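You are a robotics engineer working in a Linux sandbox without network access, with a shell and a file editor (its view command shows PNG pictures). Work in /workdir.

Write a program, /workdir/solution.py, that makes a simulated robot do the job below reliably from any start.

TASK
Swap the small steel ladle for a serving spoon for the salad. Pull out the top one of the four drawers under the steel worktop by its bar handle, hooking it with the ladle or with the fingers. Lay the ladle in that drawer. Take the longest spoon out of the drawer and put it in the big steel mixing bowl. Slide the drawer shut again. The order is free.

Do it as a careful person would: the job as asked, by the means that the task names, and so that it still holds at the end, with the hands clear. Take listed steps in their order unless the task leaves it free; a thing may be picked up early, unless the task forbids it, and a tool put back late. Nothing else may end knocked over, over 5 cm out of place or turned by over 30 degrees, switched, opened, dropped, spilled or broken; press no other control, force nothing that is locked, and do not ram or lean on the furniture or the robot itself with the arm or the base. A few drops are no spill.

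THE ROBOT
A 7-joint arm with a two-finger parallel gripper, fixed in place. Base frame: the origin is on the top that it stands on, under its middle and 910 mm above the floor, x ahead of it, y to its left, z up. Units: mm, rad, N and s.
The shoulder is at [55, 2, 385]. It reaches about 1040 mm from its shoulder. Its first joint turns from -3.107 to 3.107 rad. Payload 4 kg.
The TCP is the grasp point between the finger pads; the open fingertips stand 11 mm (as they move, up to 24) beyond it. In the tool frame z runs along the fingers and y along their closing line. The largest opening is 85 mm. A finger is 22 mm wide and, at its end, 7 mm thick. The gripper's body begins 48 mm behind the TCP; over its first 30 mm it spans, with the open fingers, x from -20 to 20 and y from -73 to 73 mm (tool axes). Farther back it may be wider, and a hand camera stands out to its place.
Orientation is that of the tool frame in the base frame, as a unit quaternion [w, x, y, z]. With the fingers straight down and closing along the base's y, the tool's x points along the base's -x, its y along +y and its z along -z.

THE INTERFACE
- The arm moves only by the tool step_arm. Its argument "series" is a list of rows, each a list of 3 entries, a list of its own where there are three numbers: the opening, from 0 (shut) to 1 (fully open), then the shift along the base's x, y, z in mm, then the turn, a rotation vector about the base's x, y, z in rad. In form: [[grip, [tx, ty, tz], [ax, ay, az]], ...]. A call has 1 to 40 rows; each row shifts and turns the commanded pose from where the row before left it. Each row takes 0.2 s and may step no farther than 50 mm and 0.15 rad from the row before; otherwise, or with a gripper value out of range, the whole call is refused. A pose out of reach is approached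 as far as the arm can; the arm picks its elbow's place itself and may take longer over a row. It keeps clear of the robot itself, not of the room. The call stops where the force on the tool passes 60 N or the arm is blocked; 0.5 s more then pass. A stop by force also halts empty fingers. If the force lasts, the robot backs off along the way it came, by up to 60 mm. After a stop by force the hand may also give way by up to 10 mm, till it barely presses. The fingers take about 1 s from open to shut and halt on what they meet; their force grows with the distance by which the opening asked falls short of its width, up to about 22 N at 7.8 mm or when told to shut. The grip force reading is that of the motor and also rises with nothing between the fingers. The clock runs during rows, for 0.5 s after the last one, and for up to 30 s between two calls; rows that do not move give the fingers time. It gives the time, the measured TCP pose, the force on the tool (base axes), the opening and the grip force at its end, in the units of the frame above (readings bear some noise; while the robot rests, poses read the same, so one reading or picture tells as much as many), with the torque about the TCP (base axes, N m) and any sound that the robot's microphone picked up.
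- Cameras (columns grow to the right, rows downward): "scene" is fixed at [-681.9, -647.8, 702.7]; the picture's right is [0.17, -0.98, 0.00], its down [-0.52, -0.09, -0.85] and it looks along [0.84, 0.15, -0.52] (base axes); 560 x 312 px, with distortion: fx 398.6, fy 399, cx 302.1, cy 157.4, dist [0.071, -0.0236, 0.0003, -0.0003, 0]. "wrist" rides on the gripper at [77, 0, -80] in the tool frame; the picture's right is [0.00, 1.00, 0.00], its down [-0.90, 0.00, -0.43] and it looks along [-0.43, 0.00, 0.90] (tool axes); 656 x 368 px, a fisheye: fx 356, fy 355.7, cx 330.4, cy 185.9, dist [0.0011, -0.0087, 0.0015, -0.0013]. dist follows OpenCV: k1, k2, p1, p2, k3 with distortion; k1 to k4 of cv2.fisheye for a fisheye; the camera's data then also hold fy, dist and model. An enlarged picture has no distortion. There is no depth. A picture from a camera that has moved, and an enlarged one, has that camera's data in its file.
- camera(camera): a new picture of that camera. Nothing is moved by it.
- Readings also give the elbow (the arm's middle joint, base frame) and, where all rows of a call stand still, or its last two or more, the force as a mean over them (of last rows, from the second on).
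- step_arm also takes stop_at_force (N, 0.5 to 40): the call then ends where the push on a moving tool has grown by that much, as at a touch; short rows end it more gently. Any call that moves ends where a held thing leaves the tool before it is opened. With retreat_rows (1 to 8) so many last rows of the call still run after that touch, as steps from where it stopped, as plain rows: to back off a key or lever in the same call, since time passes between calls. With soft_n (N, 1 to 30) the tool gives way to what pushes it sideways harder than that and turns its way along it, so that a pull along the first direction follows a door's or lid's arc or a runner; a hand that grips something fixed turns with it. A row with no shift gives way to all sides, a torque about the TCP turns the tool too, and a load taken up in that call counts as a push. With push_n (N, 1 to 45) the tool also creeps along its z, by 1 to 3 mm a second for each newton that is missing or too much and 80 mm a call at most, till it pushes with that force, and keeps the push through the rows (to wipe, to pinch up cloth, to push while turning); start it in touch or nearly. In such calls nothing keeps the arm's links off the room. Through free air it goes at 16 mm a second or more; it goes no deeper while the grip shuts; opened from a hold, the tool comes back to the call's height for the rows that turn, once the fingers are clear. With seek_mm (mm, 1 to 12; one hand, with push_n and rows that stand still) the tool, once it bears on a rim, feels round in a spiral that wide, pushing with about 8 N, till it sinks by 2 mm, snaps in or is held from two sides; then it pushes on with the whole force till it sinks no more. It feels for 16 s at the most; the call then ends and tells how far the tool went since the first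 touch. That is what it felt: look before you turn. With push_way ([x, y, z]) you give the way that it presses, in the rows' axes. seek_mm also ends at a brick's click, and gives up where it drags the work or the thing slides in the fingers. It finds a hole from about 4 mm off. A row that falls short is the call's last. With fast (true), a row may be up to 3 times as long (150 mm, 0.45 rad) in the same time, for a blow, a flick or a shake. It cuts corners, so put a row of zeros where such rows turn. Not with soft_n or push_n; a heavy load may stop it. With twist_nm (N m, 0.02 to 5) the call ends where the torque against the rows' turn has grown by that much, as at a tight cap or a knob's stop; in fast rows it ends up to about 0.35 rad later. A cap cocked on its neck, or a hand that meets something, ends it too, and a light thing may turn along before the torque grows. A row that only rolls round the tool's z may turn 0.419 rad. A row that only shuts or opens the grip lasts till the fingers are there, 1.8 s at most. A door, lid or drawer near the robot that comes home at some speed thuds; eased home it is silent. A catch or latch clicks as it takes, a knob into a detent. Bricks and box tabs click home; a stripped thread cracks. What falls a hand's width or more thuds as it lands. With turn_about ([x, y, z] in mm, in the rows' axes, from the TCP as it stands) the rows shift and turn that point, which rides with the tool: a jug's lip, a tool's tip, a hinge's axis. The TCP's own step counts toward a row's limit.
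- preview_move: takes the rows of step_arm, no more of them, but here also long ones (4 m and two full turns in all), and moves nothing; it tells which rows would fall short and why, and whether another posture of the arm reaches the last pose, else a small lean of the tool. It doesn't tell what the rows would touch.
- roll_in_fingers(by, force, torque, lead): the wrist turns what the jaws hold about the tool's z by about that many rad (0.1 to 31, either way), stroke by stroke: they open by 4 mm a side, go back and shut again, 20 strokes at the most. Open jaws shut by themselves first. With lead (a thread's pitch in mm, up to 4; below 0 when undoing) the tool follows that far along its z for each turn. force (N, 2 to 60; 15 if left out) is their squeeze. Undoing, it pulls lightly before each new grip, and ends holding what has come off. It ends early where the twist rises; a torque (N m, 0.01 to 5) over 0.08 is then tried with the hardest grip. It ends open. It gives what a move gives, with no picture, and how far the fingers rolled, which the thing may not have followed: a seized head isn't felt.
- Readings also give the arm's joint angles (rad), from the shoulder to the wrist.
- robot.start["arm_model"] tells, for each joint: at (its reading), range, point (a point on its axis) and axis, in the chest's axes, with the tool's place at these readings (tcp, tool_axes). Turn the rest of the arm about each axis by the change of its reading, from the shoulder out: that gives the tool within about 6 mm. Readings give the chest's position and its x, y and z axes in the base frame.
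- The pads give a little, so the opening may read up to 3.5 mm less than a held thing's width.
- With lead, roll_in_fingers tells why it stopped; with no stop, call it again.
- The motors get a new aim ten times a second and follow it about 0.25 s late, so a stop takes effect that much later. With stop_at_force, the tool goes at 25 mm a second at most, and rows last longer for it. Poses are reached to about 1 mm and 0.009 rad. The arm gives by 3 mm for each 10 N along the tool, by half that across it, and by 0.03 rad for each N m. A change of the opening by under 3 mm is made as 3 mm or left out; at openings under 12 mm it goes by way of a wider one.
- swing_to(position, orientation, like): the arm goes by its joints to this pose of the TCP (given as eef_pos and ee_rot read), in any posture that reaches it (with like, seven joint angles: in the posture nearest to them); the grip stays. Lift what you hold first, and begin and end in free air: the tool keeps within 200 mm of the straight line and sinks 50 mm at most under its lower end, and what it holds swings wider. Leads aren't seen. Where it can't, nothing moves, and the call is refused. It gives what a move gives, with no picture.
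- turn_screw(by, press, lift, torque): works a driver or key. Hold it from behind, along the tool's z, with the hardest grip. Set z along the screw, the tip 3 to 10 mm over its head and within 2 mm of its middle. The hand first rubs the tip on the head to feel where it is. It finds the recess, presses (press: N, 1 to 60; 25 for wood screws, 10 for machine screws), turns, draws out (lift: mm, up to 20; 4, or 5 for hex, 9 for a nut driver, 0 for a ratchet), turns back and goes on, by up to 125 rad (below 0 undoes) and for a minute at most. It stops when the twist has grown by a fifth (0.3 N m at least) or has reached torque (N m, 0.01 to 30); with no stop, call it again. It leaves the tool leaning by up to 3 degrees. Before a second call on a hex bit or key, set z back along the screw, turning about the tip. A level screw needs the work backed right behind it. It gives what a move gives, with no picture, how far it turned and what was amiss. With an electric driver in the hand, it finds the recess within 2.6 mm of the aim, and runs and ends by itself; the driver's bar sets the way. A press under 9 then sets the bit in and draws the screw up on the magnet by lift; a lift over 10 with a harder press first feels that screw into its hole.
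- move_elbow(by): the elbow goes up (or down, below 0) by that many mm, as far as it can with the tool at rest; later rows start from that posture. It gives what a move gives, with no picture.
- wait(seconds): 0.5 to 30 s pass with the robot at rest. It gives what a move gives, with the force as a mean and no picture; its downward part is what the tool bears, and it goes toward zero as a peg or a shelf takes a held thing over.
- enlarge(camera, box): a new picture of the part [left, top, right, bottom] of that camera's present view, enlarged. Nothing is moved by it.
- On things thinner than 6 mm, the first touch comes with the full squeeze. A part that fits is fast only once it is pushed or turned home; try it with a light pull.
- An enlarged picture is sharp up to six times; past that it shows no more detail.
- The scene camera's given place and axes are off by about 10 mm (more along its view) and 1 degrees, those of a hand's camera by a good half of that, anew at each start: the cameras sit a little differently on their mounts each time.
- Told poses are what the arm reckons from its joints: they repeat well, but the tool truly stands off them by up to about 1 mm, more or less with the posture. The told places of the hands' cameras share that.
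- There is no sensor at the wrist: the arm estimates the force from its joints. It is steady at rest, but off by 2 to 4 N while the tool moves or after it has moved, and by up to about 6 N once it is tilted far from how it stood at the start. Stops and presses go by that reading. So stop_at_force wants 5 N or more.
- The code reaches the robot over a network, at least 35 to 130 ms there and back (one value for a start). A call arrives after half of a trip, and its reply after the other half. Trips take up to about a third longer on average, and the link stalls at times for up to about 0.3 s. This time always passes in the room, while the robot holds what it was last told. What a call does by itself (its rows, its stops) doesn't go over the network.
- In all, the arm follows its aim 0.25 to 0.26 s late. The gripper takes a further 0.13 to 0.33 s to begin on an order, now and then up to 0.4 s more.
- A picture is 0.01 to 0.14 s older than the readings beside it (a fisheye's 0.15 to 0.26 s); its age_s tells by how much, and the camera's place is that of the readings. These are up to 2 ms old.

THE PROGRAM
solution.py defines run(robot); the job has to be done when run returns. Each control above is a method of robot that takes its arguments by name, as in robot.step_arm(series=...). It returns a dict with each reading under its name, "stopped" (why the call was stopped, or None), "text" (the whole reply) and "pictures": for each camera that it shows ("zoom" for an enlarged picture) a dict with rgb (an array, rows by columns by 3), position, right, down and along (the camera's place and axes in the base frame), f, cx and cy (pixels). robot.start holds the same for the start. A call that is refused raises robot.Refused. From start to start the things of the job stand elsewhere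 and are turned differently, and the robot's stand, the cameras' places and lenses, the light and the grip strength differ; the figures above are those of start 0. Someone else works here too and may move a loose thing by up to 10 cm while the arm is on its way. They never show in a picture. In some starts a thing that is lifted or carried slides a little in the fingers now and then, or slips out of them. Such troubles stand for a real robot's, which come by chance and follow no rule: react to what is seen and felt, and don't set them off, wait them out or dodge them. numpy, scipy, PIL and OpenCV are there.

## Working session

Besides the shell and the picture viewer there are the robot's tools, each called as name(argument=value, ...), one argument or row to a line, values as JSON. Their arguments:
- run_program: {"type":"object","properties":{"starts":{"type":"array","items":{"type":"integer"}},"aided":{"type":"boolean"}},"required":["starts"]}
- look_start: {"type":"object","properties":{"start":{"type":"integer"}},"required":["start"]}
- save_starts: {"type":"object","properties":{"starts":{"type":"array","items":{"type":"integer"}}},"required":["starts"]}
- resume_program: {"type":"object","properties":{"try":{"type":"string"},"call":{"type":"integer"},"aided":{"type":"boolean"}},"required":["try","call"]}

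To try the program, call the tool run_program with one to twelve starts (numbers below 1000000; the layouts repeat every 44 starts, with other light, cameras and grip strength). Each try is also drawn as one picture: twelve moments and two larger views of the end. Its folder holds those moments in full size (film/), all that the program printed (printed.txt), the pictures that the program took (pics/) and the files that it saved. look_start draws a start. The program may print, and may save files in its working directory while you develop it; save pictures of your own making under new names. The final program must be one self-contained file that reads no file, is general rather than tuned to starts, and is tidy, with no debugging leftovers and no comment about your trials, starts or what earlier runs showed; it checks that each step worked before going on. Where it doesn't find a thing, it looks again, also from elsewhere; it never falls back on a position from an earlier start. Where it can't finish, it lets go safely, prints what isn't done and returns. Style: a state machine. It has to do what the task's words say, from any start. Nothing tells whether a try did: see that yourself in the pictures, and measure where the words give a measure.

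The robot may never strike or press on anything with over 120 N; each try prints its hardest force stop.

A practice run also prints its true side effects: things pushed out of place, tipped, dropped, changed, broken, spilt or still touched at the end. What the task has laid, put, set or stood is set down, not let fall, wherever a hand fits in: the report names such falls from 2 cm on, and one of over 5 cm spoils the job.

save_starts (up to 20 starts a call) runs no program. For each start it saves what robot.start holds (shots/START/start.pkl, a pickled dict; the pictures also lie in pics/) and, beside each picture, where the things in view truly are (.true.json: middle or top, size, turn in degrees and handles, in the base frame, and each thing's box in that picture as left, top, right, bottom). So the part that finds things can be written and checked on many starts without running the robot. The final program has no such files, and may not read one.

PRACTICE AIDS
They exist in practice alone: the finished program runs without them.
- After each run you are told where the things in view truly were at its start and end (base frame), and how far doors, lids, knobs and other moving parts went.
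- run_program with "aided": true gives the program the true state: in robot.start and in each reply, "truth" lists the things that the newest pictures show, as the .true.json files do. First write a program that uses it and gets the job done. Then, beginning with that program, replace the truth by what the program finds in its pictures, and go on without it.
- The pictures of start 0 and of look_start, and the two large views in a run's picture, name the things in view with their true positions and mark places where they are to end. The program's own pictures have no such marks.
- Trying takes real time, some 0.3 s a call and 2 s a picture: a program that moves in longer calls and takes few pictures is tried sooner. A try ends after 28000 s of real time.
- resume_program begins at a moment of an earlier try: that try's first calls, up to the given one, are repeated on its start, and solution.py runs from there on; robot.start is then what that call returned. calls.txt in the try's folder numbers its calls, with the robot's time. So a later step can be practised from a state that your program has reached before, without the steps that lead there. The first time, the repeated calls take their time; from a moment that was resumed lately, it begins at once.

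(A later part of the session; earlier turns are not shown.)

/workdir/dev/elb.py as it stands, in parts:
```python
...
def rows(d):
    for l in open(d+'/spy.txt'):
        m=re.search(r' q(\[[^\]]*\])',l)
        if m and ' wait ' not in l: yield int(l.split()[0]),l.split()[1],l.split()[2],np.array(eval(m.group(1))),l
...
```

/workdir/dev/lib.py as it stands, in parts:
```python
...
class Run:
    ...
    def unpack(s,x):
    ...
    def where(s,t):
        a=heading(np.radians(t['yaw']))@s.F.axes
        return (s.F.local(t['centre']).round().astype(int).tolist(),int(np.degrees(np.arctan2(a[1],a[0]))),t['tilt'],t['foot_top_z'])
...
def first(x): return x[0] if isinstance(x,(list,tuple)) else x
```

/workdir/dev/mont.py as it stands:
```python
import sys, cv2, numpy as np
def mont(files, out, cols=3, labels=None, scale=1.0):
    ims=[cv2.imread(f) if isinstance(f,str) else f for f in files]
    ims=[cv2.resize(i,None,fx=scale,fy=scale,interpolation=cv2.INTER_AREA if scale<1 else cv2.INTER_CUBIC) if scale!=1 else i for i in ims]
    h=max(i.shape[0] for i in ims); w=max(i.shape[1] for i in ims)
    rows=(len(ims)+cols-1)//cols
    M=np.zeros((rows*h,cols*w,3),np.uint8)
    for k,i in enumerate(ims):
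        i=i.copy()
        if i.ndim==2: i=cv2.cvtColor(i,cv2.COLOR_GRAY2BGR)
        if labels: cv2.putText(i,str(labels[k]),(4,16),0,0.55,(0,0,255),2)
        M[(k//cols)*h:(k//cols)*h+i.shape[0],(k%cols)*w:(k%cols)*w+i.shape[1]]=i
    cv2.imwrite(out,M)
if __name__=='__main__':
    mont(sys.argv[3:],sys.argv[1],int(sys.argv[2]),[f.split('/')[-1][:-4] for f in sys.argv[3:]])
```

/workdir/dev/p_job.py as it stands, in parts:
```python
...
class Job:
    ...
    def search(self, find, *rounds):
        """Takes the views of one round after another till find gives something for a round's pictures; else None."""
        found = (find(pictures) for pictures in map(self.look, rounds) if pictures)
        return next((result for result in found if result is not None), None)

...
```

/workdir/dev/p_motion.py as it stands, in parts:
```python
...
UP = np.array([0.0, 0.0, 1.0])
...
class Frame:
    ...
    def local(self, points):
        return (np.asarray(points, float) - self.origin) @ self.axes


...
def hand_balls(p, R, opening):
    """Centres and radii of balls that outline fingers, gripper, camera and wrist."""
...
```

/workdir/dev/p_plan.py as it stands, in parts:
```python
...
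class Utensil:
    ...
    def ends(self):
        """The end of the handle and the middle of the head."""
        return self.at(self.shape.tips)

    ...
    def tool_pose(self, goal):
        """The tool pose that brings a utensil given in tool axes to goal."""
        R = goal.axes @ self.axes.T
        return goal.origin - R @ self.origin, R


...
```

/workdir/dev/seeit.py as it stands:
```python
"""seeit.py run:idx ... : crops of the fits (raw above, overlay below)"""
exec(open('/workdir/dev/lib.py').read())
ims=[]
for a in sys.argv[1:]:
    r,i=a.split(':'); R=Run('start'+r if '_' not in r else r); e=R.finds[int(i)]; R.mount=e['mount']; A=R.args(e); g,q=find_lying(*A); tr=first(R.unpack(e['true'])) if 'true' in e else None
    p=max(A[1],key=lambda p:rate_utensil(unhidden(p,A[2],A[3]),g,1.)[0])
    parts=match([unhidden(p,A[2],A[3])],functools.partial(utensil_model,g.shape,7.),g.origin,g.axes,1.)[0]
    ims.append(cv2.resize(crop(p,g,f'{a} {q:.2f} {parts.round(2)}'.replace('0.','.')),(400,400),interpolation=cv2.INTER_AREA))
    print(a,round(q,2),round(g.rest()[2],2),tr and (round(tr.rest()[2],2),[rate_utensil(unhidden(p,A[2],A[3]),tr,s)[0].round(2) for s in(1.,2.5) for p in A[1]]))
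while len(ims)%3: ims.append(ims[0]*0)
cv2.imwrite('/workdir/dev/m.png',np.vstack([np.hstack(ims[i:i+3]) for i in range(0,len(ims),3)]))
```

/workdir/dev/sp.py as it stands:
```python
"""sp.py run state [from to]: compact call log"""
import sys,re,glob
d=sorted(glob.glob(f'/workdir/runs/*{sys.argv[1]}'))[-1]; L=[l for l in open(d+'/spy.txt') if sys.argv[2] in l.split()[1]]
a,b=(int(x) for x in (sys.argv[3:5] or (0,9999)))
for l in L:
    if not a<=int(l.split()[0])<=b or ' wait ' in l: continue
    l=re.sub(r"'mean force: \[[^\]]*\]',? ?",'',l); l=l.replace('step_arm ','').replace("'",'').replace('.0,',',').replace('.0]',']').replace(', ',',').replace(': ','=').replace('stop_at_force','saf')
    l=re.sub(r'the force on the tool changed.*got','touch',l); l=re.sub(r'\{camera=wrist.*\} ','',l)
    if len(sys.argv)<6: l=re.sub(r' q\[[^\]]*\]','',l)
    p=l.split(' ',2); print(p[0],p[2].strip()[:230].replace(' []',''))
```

```bash
cd /workdir; cat > dev/trk.py <<'E'
"""trk.py run thing: true place vs seen place at each find"""
exec(open('/workdir/dev/lib.py').read())
R=Run(sys.argv[1]); nm=sys.argv[2]; last=None
for i,e in enumerate(R.finds):
    if e['name']=='find_lying' and e['args'][0][1]==nm:
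        t=e['T'].get({'ladle':'sauce ladle','spoon':'serving spoon'}[nm]); g=R.unpack(e['got']); tr=first(R.unpack(e['true']))
        w=t and R.where(t)[:3]
        if w!=last or len(sys.argv)>3: print(i,'call',R.pics[e['args'][1][1][-1][1]]['call'] if e['args'][1][1] else None,w,round(float(g[1]),2),None if tr is None or g[0] is None else ((g[0].ends()-tr.ends())@R.F.axes)[:,:2].round().tolist())
        last=w
E
for r in 133 137 161; do echo $r; python dev/trk.py 024_start$r spoon; done; python dev/sp.py 024_start137 take_spoon 60 86 | cut -c1-150
```

```text
133
12 call 75 ([-34, 31, -139], -170, 0) 0.55 [[-1.0, 5.0], [-1.0, 6.0]]
14 call 89 ([-34, 31, -139], -170, 3) 0.72 [[-2.0, 4.0], [-3.0, 9.0]]
15 call 100 ([-34, 31, -139], -170, 2) 0.75 [[-2.0, 4.0], [-2.0, 8.0]]
16 call 111 ([-34, 31, -139], -170, 0) 0.77 [[-1.0, 5.0], [-2.0, 10.0]]
23 call 142 ([-33, -5, -138], -167, 17) 0.76 [[0.0, -0.0], [-1.0, 6.0]]
137
12 call 76 ([-14, 46, -139], 18, 0) 0.57 [[-1.0, -0.0], [-2.0, 2.0]]
14 call 90 ([-17, 24, -139], 27, 3) 0.73 [[6.0, 3.0], [-1.0, 15.0]]
15 call 102 ([-17, 24, -139], 27, 0) 0.65 [[3.0, 6.0], [-4.0, 17.0]]
16 call 113 ([-16, 24, -139], 27, 0) 0.66 [[2.0, 5.0], [-4.0, 16.0]]
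23 call 145 ([-14, 24, -139], 27, 3) 0.72 [[5.0, 0.0], [-2.0, 12.0]]
24 call 156 ([-13, 24, -139], 27, 3) 0.72 [[5.0, -0.0], [-2.0, 12.0]]
25 call 167 ([-12, 24, -139], 27, 3) 0.72 [[5.0, -1.0], [-2.0, 12.0]]
32 call 200 ([-11, 24, -139], 27, 3) 0.71 [[4.0, -0.0], [-2.0, 12.0]]
33 call 211 ([-10, 25, -139], 27, 3) 0.72 [[5.0, -2.0], [-3.0, 11.0]]
34 call 222 ([-9, 25, -139], 27, 3) 0.75 [[3.0, -2.0], [-3.0, 9.0]]
41 call 255 ([-8, 24, -139], 29, 3) 0.72 [[3.0, -1.0], [-3.0, 10.0]]
42 call 266 ([-6, 24, -139], 29, 3) 0.72 [[5.0, -1.0], [-2.0, 11.0]]
43 call 277 ([-6, 24, -139], 29, 0) 0.73 [[5.0, -0.0], [-2.0, 12.0]]
50 call 310 ([-5, 24, -139], 29, 3) 0.75 [[4.0, -1.0], [-3.0, 11.0]]
51 call 321 ([-5, 24, -139], 29, 0) 0.72 [[3.0, 1.0], [-2.0, 10.0]]
52 call 332 ([-4, 24, -139], 29, 0) 0.75 [[3.0, -1.0], [-3.0, 9.0]]
161
12 call 78 ([218, -79, -139], -97, 0) 0.74 [[-3.0, 1.0], [0.0, 1.0]]
18 call 110 ([233, -114, -139], -95, 179) 0.73 [[-2.0, 5.0], [-5.0, 5.0]]
62 swing_to {position=[624.5,-143.64,345.84],orientation=[0.04,0.9,-0.39,0.17],like=[-0.16,0.48,0.01,1.5,0.2,0.85,-0.75]} -> t125.7 [624.2,-142.9,346.
63 swing_to {position=[377.82,43.87,425.29],orientation=[0.02,0.98,-0.13,0.16],like=[0.3,-0.16,0,1.99,0.19,1.05,-0.63]} -> t128.0 [376.7,43.8,425.1] F
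65 enlarge pic 11
66 swing_to {position=[387.1,-10.95,373.6],orientation=[-0.08,0.93,-0.35,0.1],like=[-0.14,-0.07,0,2.07,-0.15,0.92,-0.51]} -> t133.5 [387.3,-11,373.3] 
68 enlarge pic 12
69 swing_to {position=[491.37,-125.3,312.52],orientation=[0.02,0.88,-0.47,0.11],like=[-0.19,0.3,0.03,1.85,0.13,0.8,-0.84]} -> t138.9 [491.3,-125.3,312
70 swing_to {position=[570.69,-235.41,209.88],orientation=[0.09,0.82,-0.55,0.13],like=[-0.3,0.67,0,1.63,0.39,0.68,-1.17]} -> t140.8 [570.7,-235.6,209.
72 enlarge pic 13
73 swing_to {position=[696.87,-251.12,213.83],orientation=[0.09,0.83,-0.53,0.14],like=[-0.25,0.91,0.01,1.1,0.31,0.94,-1.02]} -> t144.2 [697,-250.8,213
74 swing_to {position=[785.09,-238.67,209.88],orientation=[0.08,0.85,-0.5,0.14],like=[-0.22,1.16,0,0.58,0.25,1.2,-0.9]} -> t146.4 [784.7,-238.1,209.8]
76 enlarge pic 14
77 swing_to {position=[666.32,-230.21,64.89],orientation=[-0.18,0.7,-0.67,-0.16],like=[-0.56,1.41,0,0.52,-0.42,1.48,-0.88]} -> t154.8 [666.2,-230.5,64
79 enlarge pic 15
80 {n=1,d=[0,0,0],g=0.0} -> t160.8 [666.3,-230.4,64.7] F[0.3,0.1,-2.3] o0.0
81 swing_to {position=[587.8,-186.53,-22.23],orientation=[0.23,-0.67,0.67,0.23],like=[-0.62,1.46,0,0.86,-0.55,1.31,-0.67]} -> t162.4 [587.8,-186.7,-22
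82 {n=6,d=[0,66,-66],g=0.0} -> t164.1 [587.9,-120.8,-87.8] F[-0.4,-1.8,0.1] o0.0
83 {saf=6,n=11,d=[0,15,-40],g=0.0} -> t166.7 [589,-107.3,-121] F[-2.4,-0.3,0.1] o0.0 ["stopped in row 10=touch"]
84 {saf=15,n=14,d=[-0,-45,-1],g=0.0} -> t170.1 [588.9,-152.2,-121.1] F[-0.4,-1.6,1.6] o0.0
85 {n=3,d=[-0,-9,27],g=0.0} -> t171.2 [588.9,-161.8,-95.3] F[0.1,-1.6,-1.6] o0.0
86 {n=7,d=[-0,-62,78],g=0.0} -> t173.1 [587.9,-223.6,-18.1] F[-0.7,-1.1,-2.5] o0.0
```

```bash
cd /workdir; python dev/sp.py 024_start161 take_spoon 78 100 q | cut -c1-210 | grep -v swing_to; cat > /tmp/a.py <<'E'
__name__='x'; exec(open('/workdir/dev/elb.py').read())
for r in('024_start137','024_start133','024_start161'):
    R=Run(r)
    for n,s,c,q,l in rows(R.dir):
        if s=='take_spoon' and ("'stop_at_force': 6" in l or (r[-3:]=='161' and "'stop_at_force': 8" in l)) and n<170:
            p=np.array(eval(re.search(r't[\d.]+ (\[[^\]]*\])',l).group(1))); A=R.arm.tool_pose(q)[1]; c,rr=hand_balls(p,A,0 if r[-3:]!='161' else 20); u=c-rr[:,None]*UP
            print(r,n,'tip',R.F.local(u[u[:,2]<u[:,2].min()+2].mean(0)).round(),'z',(A[:,2]@R.F.axes).round(2),'x',(A[:,0]@R.F.axes).round(2),'touch' if 'changed' in l else '')
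E
python /tmp/a.py;  timeout 500 python dev/seeit.py 024_start137:15 024_start133:15 024_start161:18 2>&1 | sed 's/np.float[0-9]*//g'
```

```text
78 enlarge pic 14
81 enlarge pic 15
83 {n=1,d=[0,0,0],g=0.42} -> t173.4 [798.3,-214.8,-6.4] F[1.8,-0.5,2.3] o36.0 q[-0.33,1.31,-0.02,1.06,-0.3,0.3,2.05]
84 {n=5,d=[33,-4,-62],g=0.42} -> t175.0 [830.7,-218,-68.2] F[-0.2,-1.9,3] o36.0 q[-0.31,1.51,0.01,0.77,-0.28,0.39,2.01]
85 {saf=8,n=14,d=[27,-3,-51],g=0.42} -> t178.4 [857.1,-221.6,-118.7] F[1.7,-0.4,1.1] o36.0 q[-0.3,1.73,0.07,0.38,-0.27,0.56,1.92]
86 {n=1,d=[0,0,0],g=0.32} -> t179.6 [857.1,-221.7,-118.8] F[1.7,-0.5,0.9] o27.2 q[-0.3,1.73,0.07,0.38,-0.27,0.56,1.92]
87 {n=3,d=[0,0,0],g=0.32} -> t180.8 [857,-221.7,-118.9] F[1.3,-0.9,1.6] o27.2 q[-0.3,1.73,0.06,0.38,-0.27,0.56,1.93]
88 {saf=8,n=3,d=[1,0,-1],g=0.32} -> t181.9 [858.2,-221.9,-119.8] F[0.5,-1.7,3] o27.2 q[-0.3,1.74,0.07,0.36,-0.26,0.57,1.92]
89 {n=1,d=[0,0,0],g=0.24} -> t183.1 [858.3,-222,-119.7] F[0.6,-1.7,3] o20.0 q[-0.3,1.74,0.07,0.36,-0.26,0.57,1.92]
90 {n=3,d=[-0,0,-0],g=0.24} -> t184.3 [858.3,-222,-119.7] F[0.6,-1.7,3] o20.0 q[-0.3,1.74,0.07,0.36,-0.26,0.57,1.92]
91 {saf=8,n=3,d=[1,0,-1],g=0.24} -> t185.5 [859.3,-221.7,-121.3] F[-0.2,-2.5,3] o20.0 q[-0.3,1.75,0.07,0.34,-0.26,0.58,1.92]
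92 {n=1,d=[0,0,0],g=0.0} -> t186.9 [859.4,-221.6,-121.2] F[0.4,-1.6,2.5] o8.0 q[-0.3,1.75,0.07,0.34,-0.26,0.58,1.92]
93 {n=7,d=[-1,0,35],g=0.0} -> t188.9 [858.7,-221,-86.1] F[0.8,-1.3,0.2] o8.0 q[-0.3,1.64,0.05,0.5,-0.26,0.53,1.94]
94 {n=15,d=[0,-41,256],g=0.0} -> t190.8 [858.1,-261.7,21] F[-0.5,0.1,3.6] o0.0 q[-0.18,1.41,0.3,0.76,-0.2,0.45,1.82] [stopped in row 7=the held thing left the tool; the commanded pose is now the measured one]
95 {n=6,d=[-42,24,76],g=0.0} -> t192.6 [815.9,-237,96.6] F[-0.2,1.2,3.5] o0.0 q[-0.13,1.16,0.27,1.1,-0.17,0.35,1.83]
96 {n=1,d=[0,0,0],g=1.0} -> t194.6 [816,-237.2,96.9] F[-0.1,1.3,3.4] o85.3 q[-0.13,1.16,0.27,1.1,-0.17,0.35,1.83]
100 enlarge pic 16
024_start137 83 tip [-111.   18. -145.] z [ 0.01  0.63 -0.78] x [-0.01 -0.78 -0.63] touch
024_start137 95 tip [-104.  -19. -145.] z [ 0.01  0.37 -0.93] x [-0.   -0.93 -0.37] touch
024_start137 106 tip [-107.  -16. -145.] z [-0.    0.37 -0.93] x [ 0.   -0.93 -0.37] touch
024_start137 138 tip [-102.  -21. -145.] z [ 0.01  0.37 -0.93] x [-0.   -0.93 -0.37] touch
024_start137 149 tip [-102.  -21. -145.] z [ 0.01  0.37 -0.93] x [-0.01 -0.93 -0.37] touch
024_start137 160 tip [-101.  -21. -145.] z [-0.    0.38 -0.93] x [-0.   -0.93 -0.38] touch
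024_start133 82 tip [-130.   27. -131.] z [-0.05  0.71 -0.71] x [ 0.05 -0.71 -0.71] 
024_start133 93 tip [-129.   27. -131.] z [-0.07  0.7  -0.71] x [ 0.05 -0.7  -0.71] 
024_start133 104 tip [-128.   27. -131.] z [-0.04  0.7  -0.71] x [ 0.05 -0.71 -0.7 ] 
024_start133 135 tip [-129.   22. -143.] z [-0.05  0.62 -0.78] x [ 0.06 -0.78 -0.62] touch
024_start161 85 tip [ 205. -103. -146.] z [ 0.47 -0.05 -0.88] x [0.12 0.99 0.  ] 
024_start161 88 tip [ 206. -104. -147.] z [ 0.47 -0.06 -0.88] x [ 0.11  0.99 -0.01] 
024_start161 91 tip [ 207. -104. -149.] z [ 0.47 -0.05 -0.88] x [ 0.11  0.99 -0.  ] 
024_start137:15 0.65 -3.05 ((0.0), [(0.31), (0.52)])
024_start133:15 0.75 3.09 ((0.03), [(0.39), (0.6)])
024_start161:18 0.73 -0.01 ((3.12), [(0.01), (0.54), (0.03), (0.81)])
```

View /workdir/dev/m.png

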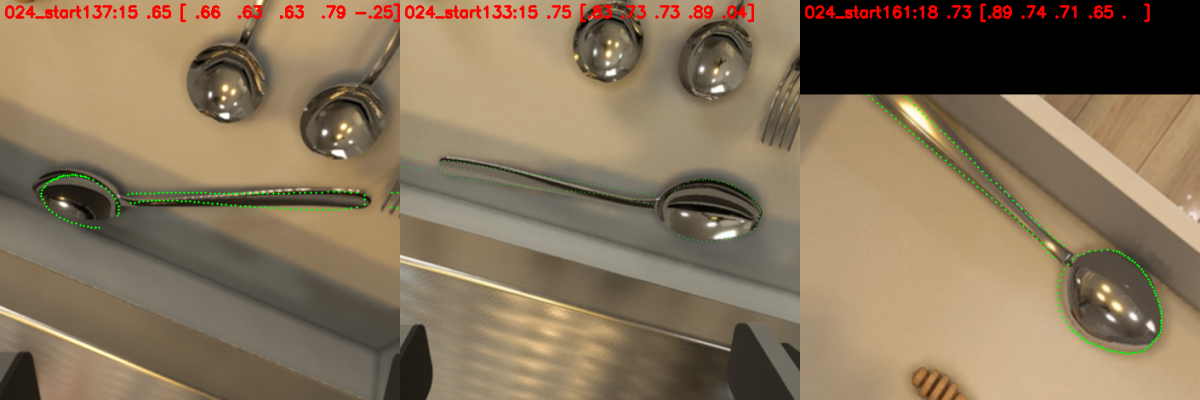

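```bash
cd /workdir/dev; ls; wc -l p_*.py; cat p_motion.py
```

```text
R12
R8
aid1.py
base.py
build.sh
chk.py
collect.py
edit.py
elb.py
ev.py
evl.py
fake.py
kf.py
lib.py
m.png
m1.png
m2.png
m3.png
mont.py
overview.py
p_job.py
p_job_v3.py
p_motion.py
p_motion_v3.py
p_plan.py
p_plan_old.py
p_plan_v2.py
p_plan_v3.py
p_see.py
p_see_v1.py
p_see_v3.py
probe.py
probe2.py
rep.py
samples.py
seeit.py
show.py
sp.py
spy.py
t_plan.py
t_pull.py
trk.py
truth.py
vis.py
wrap.py
   463 p_job.py
   431 p_job_v3.py
   274 p_motion.py
   261 p_motion_v3.py
   396 p_plan.py
   129 p_plan_old.py
   293 p_plan_v2.py
   354 p_plan_v3.py
   443 p_see.py
   390 p_see_v1.py
   415 p_see_v3.py
  3849 total
import collections
import contextlib
import copy
import enum
import functools
import itertools

import cv2
import numpy as np
from scipy import ndimage, optimize
from scipy.spatial.transform import Rotation

UP = np.array([0.0, 0.0, 1.0])
FULL_OPENING = 85.0
EMPTY = 0.8                 # shut fingers that read less than this hold nothing
JOINT_AXES = (UP, (0, 1, 0), -UP, (0, 1, 0), -UP, (0, 1, 0), -UP)
CAMERA_PLACE = np.array([77.0, 0.0, -80.2])
CAMERA_AXES = np.array([[0.0, -0.9025, -0.4307], [1.0, 0.0, 0.0], [0.0, -0.4307, 0.9025]])


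class Trouble(Exception):
    """A step did not work."""


class OutOfReach(Trouble):
    """The arm cannot get to a pose."""


# ---------------------------------------------------------------- geometry

def unit(v):
    v = np.asarray(v, float)
    return v / np.linalg.norm(v)


def level(v):
    """The horizontal unit vector under v."""
    return unit([v[0], v[1], 0.0])


def heading(angle):
    return np.array([np.cos(angle), np.sin(angle), 0.0])


def turn(axis, angle):
    return Rotation.from_rotvec(unit(axis) * angle).as_matrix()


def axes_from(z, x):
    """Right-handed axes with this z, and with x as near as it can be to the given one."""
    z = unit(z)
    x = unit(x - z * np.dot(x, z))
    return np.column_stack([x, np.cross(z, x), z])


def camera_pose(eye, along, top):
    """The tool pose from which the hand camera at eye looks that way over the fingers, its picture's top towards top."""
    along = unit(along)
    down = unit(along * np.dot(top, along) - top)
    R = np.column_stack([np.cross(down, along), down, along]) @ turn([1, 0, 0], -0.13) @ CAMERA_AXES.T
    return eye - R @ CAMERA_PLACE, R


def between(poses, step):
    """Poses about step mm apart on the straight moves from each of the poses to the next."""
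    for (p0, R0), (p, R) in zip(poses, poses[1:]):
        spin = Rotation.from_matrix(R @ R0.T).as_rotvec()
        count = int(max(np.linalg.norm(p - p0), 150 * np.linalg.norm(spin)) / step) + 1
        for share in np.arange(1, count + 1) / count:
            yield p0 + share * (p - p0), Rotation.from_rotvec(share * spin).as_matrix() @ R0


def grid(*ranges):
    """All combinations of values from these ranges, as rows."""
    return np.stack(np.meshgrid(*(np.arange(*r) for r in ranges), indexing="ij"), axis=-1).reshape(-1, len(ranges))


class Frame:
    """The counter's frame: x to the right along its edge, y into it, z up."""

    def __init__(self, origin, inward):
        self.origin = np.array([origin[0], origin[1], 0.0])
        self.y = level(inward)
        self.x = np.cross(self.y, UP)
        self.axes = np.column_stack([self.x, self.y, UP])

    def at(self, x, y, z):
        return self.origin + self.axes @ np.array([x, y, z], float)

    def local(self, points):
        return (np.asarray(points, float) - self.origin) @ self.axes


# ---------------------------------------------------------------- the hand's shape

def tip_reach(opening):
    """How far the fingertips stand beyond the TCP."""
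    return 24.0 - 13.0 * (opening / FULL_OPENING) ** 2


def hand_balls(p, R, opening):
    """Centres and radii of balls that outline fingers, gripper, camera and wrist."""
    half, tip = opening / 2, tip_reach(opening)
    share = opening / FULL_OPENING
    mirrored = [(7.5, half + 3.5, tip - 3.5, 3.5), (7, half + 5, tip - 20, 5), (13, half + 8, tip - 45, 6),
                (6, half + 25, tip - 51, 7), (4, half / 2 + 41, -47 - 17 * share, 7),
                (4, 56 + 6 * share, -64 - 23 * share, 7), (0, 20, -65, 19)]
    balls = [(sx * x, sy * y, z, r) for x, y, z, r in mirrored for sx in (-1, 1) for sy in (-1, 1)]
    balls += [(36 * np.cos(a), 36 * np.sin(a), -87, 6) for a in np.arange(12) * np.pi / 6]
    balls += [(x, y, z, 7) for x in (-46, 89) for y in (-10, 10) for z in (-88, -110)]
    balls += [(65, 0, z, 15) for z in (-96, -130, -175)]
    balls += [(0, 0, z, r) for z, r in ((-122, 42), (-165, 44), (-210, 46), (-260, 48), (-310, 52))]
    balls = np.array(balls, float)
    return p + balls[:, :3] @ R.T, balls[:, 3]


def lowest_point(p, R, opening):
    centres, radii = hand_balls(p, R, opening)
    return (centres[:, 2] - radii).min()


def box_distance(points, low, high):
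    beyond = np.maximum(np.asarray(low) - points, points - np.asarray(high))
    return np.linalg.norm(np.maximum(beyond, 0), axis=1) + np.minimum(beyond.max(axis=1), 0)


def segment_distance(points, a, b):
    share = np.clip((points - a) @ (b - a) / np.dot(b - a, b - a), 0, 1)
    return np.linalg.norm(points - a - share[:, None] * (b - a), axis=1)


# ---------------------------------------------------------------- the arm

class Arm:
    """Moves the tool and keeps the newest readings."""

    def __init__(self, robot):
        self.robot = robot
        model = robot.start["arm_model"]
        points = np.array(model["point"])
        self.shoulder = np.array([*points[0, :2], points[1, 2]]) + robot.start["chest position"]
        self.upper = np.linalg.norm(points[3] - points[1])
        self.fore = np.linalg.norm(points[5] - points[3])
        self.hand = np.linalg.norm(np.array(model["tcp"]) - points[5])
        self.limits = np.array(model["range"])
        self.grip = min(robot.start["opening"] / FULL_OPENING, 1.0)
        self.held = None        # the utensil between the fingers, in tool axes
        self.note(robot.start)

    def note(self, reply):
        w, x, y, z = reply["ee_rot"]
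        self.p = np.array(reply["eef_pos"], float)
        self.R = Rotation.from_quat([x, y, z, w]).as_matrix()
        self.joints = np.array(reply["joint angles"])
        self.opening = reply["opening"]
        self.stopped = reply["stopped"]
        self.clicked = "heard: click" in reply["text"]
        if self.held is not None and self.opening < EMPTY:
            name, self.held = self.held.shape.name, None
            raise Trouble(f"the {name} is not between the fingers")

    def spans(self, places, R, spare=10.0):
        """Whether the wrist is neither too far nor too near with the tool at each of these places."""
        wrists = places - self.hand * R[:, 2] - self.shoulder
        distances = np.linalg.norm(wrists, axis=-1)
        return (distances > 290) & (distances < self.upper + self.fore - spare) & (np.hypot(*wrists.T[:2]) > 150)

    def posture(self, p, R, spare=10.0):
        """Joint angles that reach the pose with the elbow up, or None."""
        if not self.spans(p, R, spare):
            return None
        wrist = p - self.hand * R[:, 2] - self.shoulder
        distance = np.linalg.norm(wrist)
        bend = np.arccos((distance ** 2 - self.upper ** 2 - self.fore ** 2) / (2 * self.upper * self.fore))
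        swing = np.arctan2(wrist[1], wrist[0])
        lean = (np.arctan2(np.hypot(*wrist[:2]), wrist[2])
                - np.arctan2(self.fore * np.sin(bend), self.upper + self.fore * np.cos(bend)))
        rest = (turn(UP, swing) @ turn([0, 1, 0], lean + bend)).T @ R @ np.diag([-1.0, -1.0, 1.0])
        joints = np.array([swing, lean, 0.0, bend, -np.arctan2(rest[1, 2], rest[0, 2]),
                           np.arccos(np.clip(rest[2, 2], -1, 1)), -np.arctan2(rest[2, 1], -rest[2, 0])])
        within = np.all(joints > self.limits[:, 0] + 0.1) and np.all(joints < self.limits[:, 1] - 0.1)
        return joints if within and joints[5] > 0.25 and abs(joints[4]) < 2.4 and abs(joints[6]) < 2.65 else None

    def reaches(self, *poses, spare=10.0):
        """Whether all these poses can be reached one after another without the wrist unwinding."""
        postures = [self.posture(p, R, spare) for p, R in poses]
        return (all(q is not None for q in postures)
                and all(np.abs(a - b).max() < 1.5 for a, b in zip(postures, postures[1:])))

    def raised(self, p, R, height):
        """The point over p at this height or more, drawn in towards the robot as far as the reach demands; or None."""
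        if p[2] >= height:
            return p
        points = (p + (height - p[2]) * UP - back * level(p - self.shoulder) for back in range(0, 201, 25))
        return next((point for point in points if self.reaches((point, R), spare=5)), None)

    def balls(self, p, R, opening):
        """Centres and radii of balls that outline the hand and, with the elbow up, the forearm."""
        centres, radii = hand_balls(p, R, opening)
        wrist = p - self.hand * R[:, 2]
        distance, way = np.linalg.norm(wrist - self.shoulder), unit(wrist - self.shoulder)
        along = min((distance ** 2 + self.upper ** 2 - self.fore ** 2) / (2 * distance), self.upper)
        elbow = self.shoulder + along * way + np.sqrt(max(self.upper ** 2 - along ** 2, 0)) * axes_from(way, UP)[:, 0]
        shares = np.linspace(0.15, 1, 6)
        return np.vstack([centres, wrist + np.outer(shares, elbow - wrist)]), np.append(radii, 50 + 20 * shares)

    def tool_pose(self, joints):
        p, R = self.shoulder, np.eye(3)
        for axis, angle, length in zip(JOINT_AXES, joints, (0, self.upper, 0, self.fore, 0, self.hand, 0)):
            R = R @ turn(axis, angle)
            p = p + length * R[:, 2]
        return p, R @ np.diag([-1.0, -1.0, 1.0])

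    def follow(self, poses, step=40.0, start=None, **options):
        """Goes through the poses on straight lines; True if nothing stopped it.

        A tool under load stands off its commanded pose: start then gives that pose.
        """
        rows, (p0, R0) = [], start or (self.p, self.R)
        for p, R in poses:
            shift, spin = p - p0, Rotation.from_matrix(R @ R0.T).as_rotvec()
            count = int(max(np.linalg.norm(shift) / step, np.linalg.norm(spin) / min(0.13, step / 200))) + 1
            rows += [[self.grip, (shift / count).tolist(), (spin / count).tolist()]] * count
            p0, R0 = p, R
        rows += [[self.grip, [0, 0, 0], [0, 0, 0]]] * 2
        for first in range(0, len(rows), 40):
            self.note(self.robot.step_arm(series=rows[first:first + 40], **options))
            if self.stopped:
                return False
        return True

    def miss(self, p, R):
        """How far the tool is off a pose, with a turn counted at 100 mm a radian."""
        return np.linalg.norm(self.p - p) + 100 * Rotation.from_matrix(R @ self.R.T).magnitude()

    def check_free(self):
        if self.stopped:
            raise Trouble("the arm met something on its way")

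    def line(self, p, R=None, step=40.0):
        """A straight move through free air."""
        R = self.R if R is None else R
        for _ in range(2):
            self.follow([(p, R)], step)
            self.check_free()
            if self.miss(p, R) < 6:
                return
        raise OutOfReach("the arm fell short of its aim")

    def travel(self, p, R):
        """A move through free air; a long one goes by the joints, since on a straight line the elbow may swing out."""
        goal = self.posture(p, R, spare=2.0)
        if goal is None:
            raise OutOfReach("a pose is out of reach")
        change = np.abs(goal - self.joints)
        if change.max() > 0.3:
            for joints in np.linspace(self.joints, goal, 2 + int(change[:6].max() / 0.7))[1:]:
                self.swing(joints)
        if self.miss(p, R) > 3:
            self.line(p, R)

    def swing(self, joints):
        p, R = self.tool_pose(joints)
        x, y, z, w = Rotation.from_matrix(R).as_quat()
        try:
            self.note(self.robot.swing_to(position=p.tolist(), orientation=[w, x, y, z], like=joints.tolist()))
        except self.robot.Refused:
            self.follow([(p, R)])
        self.check_free()

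    def set_opening(self, opening):
        self.grip = float(np.clip(opening / FULL_OPENING, 0, 1))
        self.note(self.robot.step_arm(series=[[self.grip, [0, 0, 0], [0, 0, 0]]]))
        return self.opening
```

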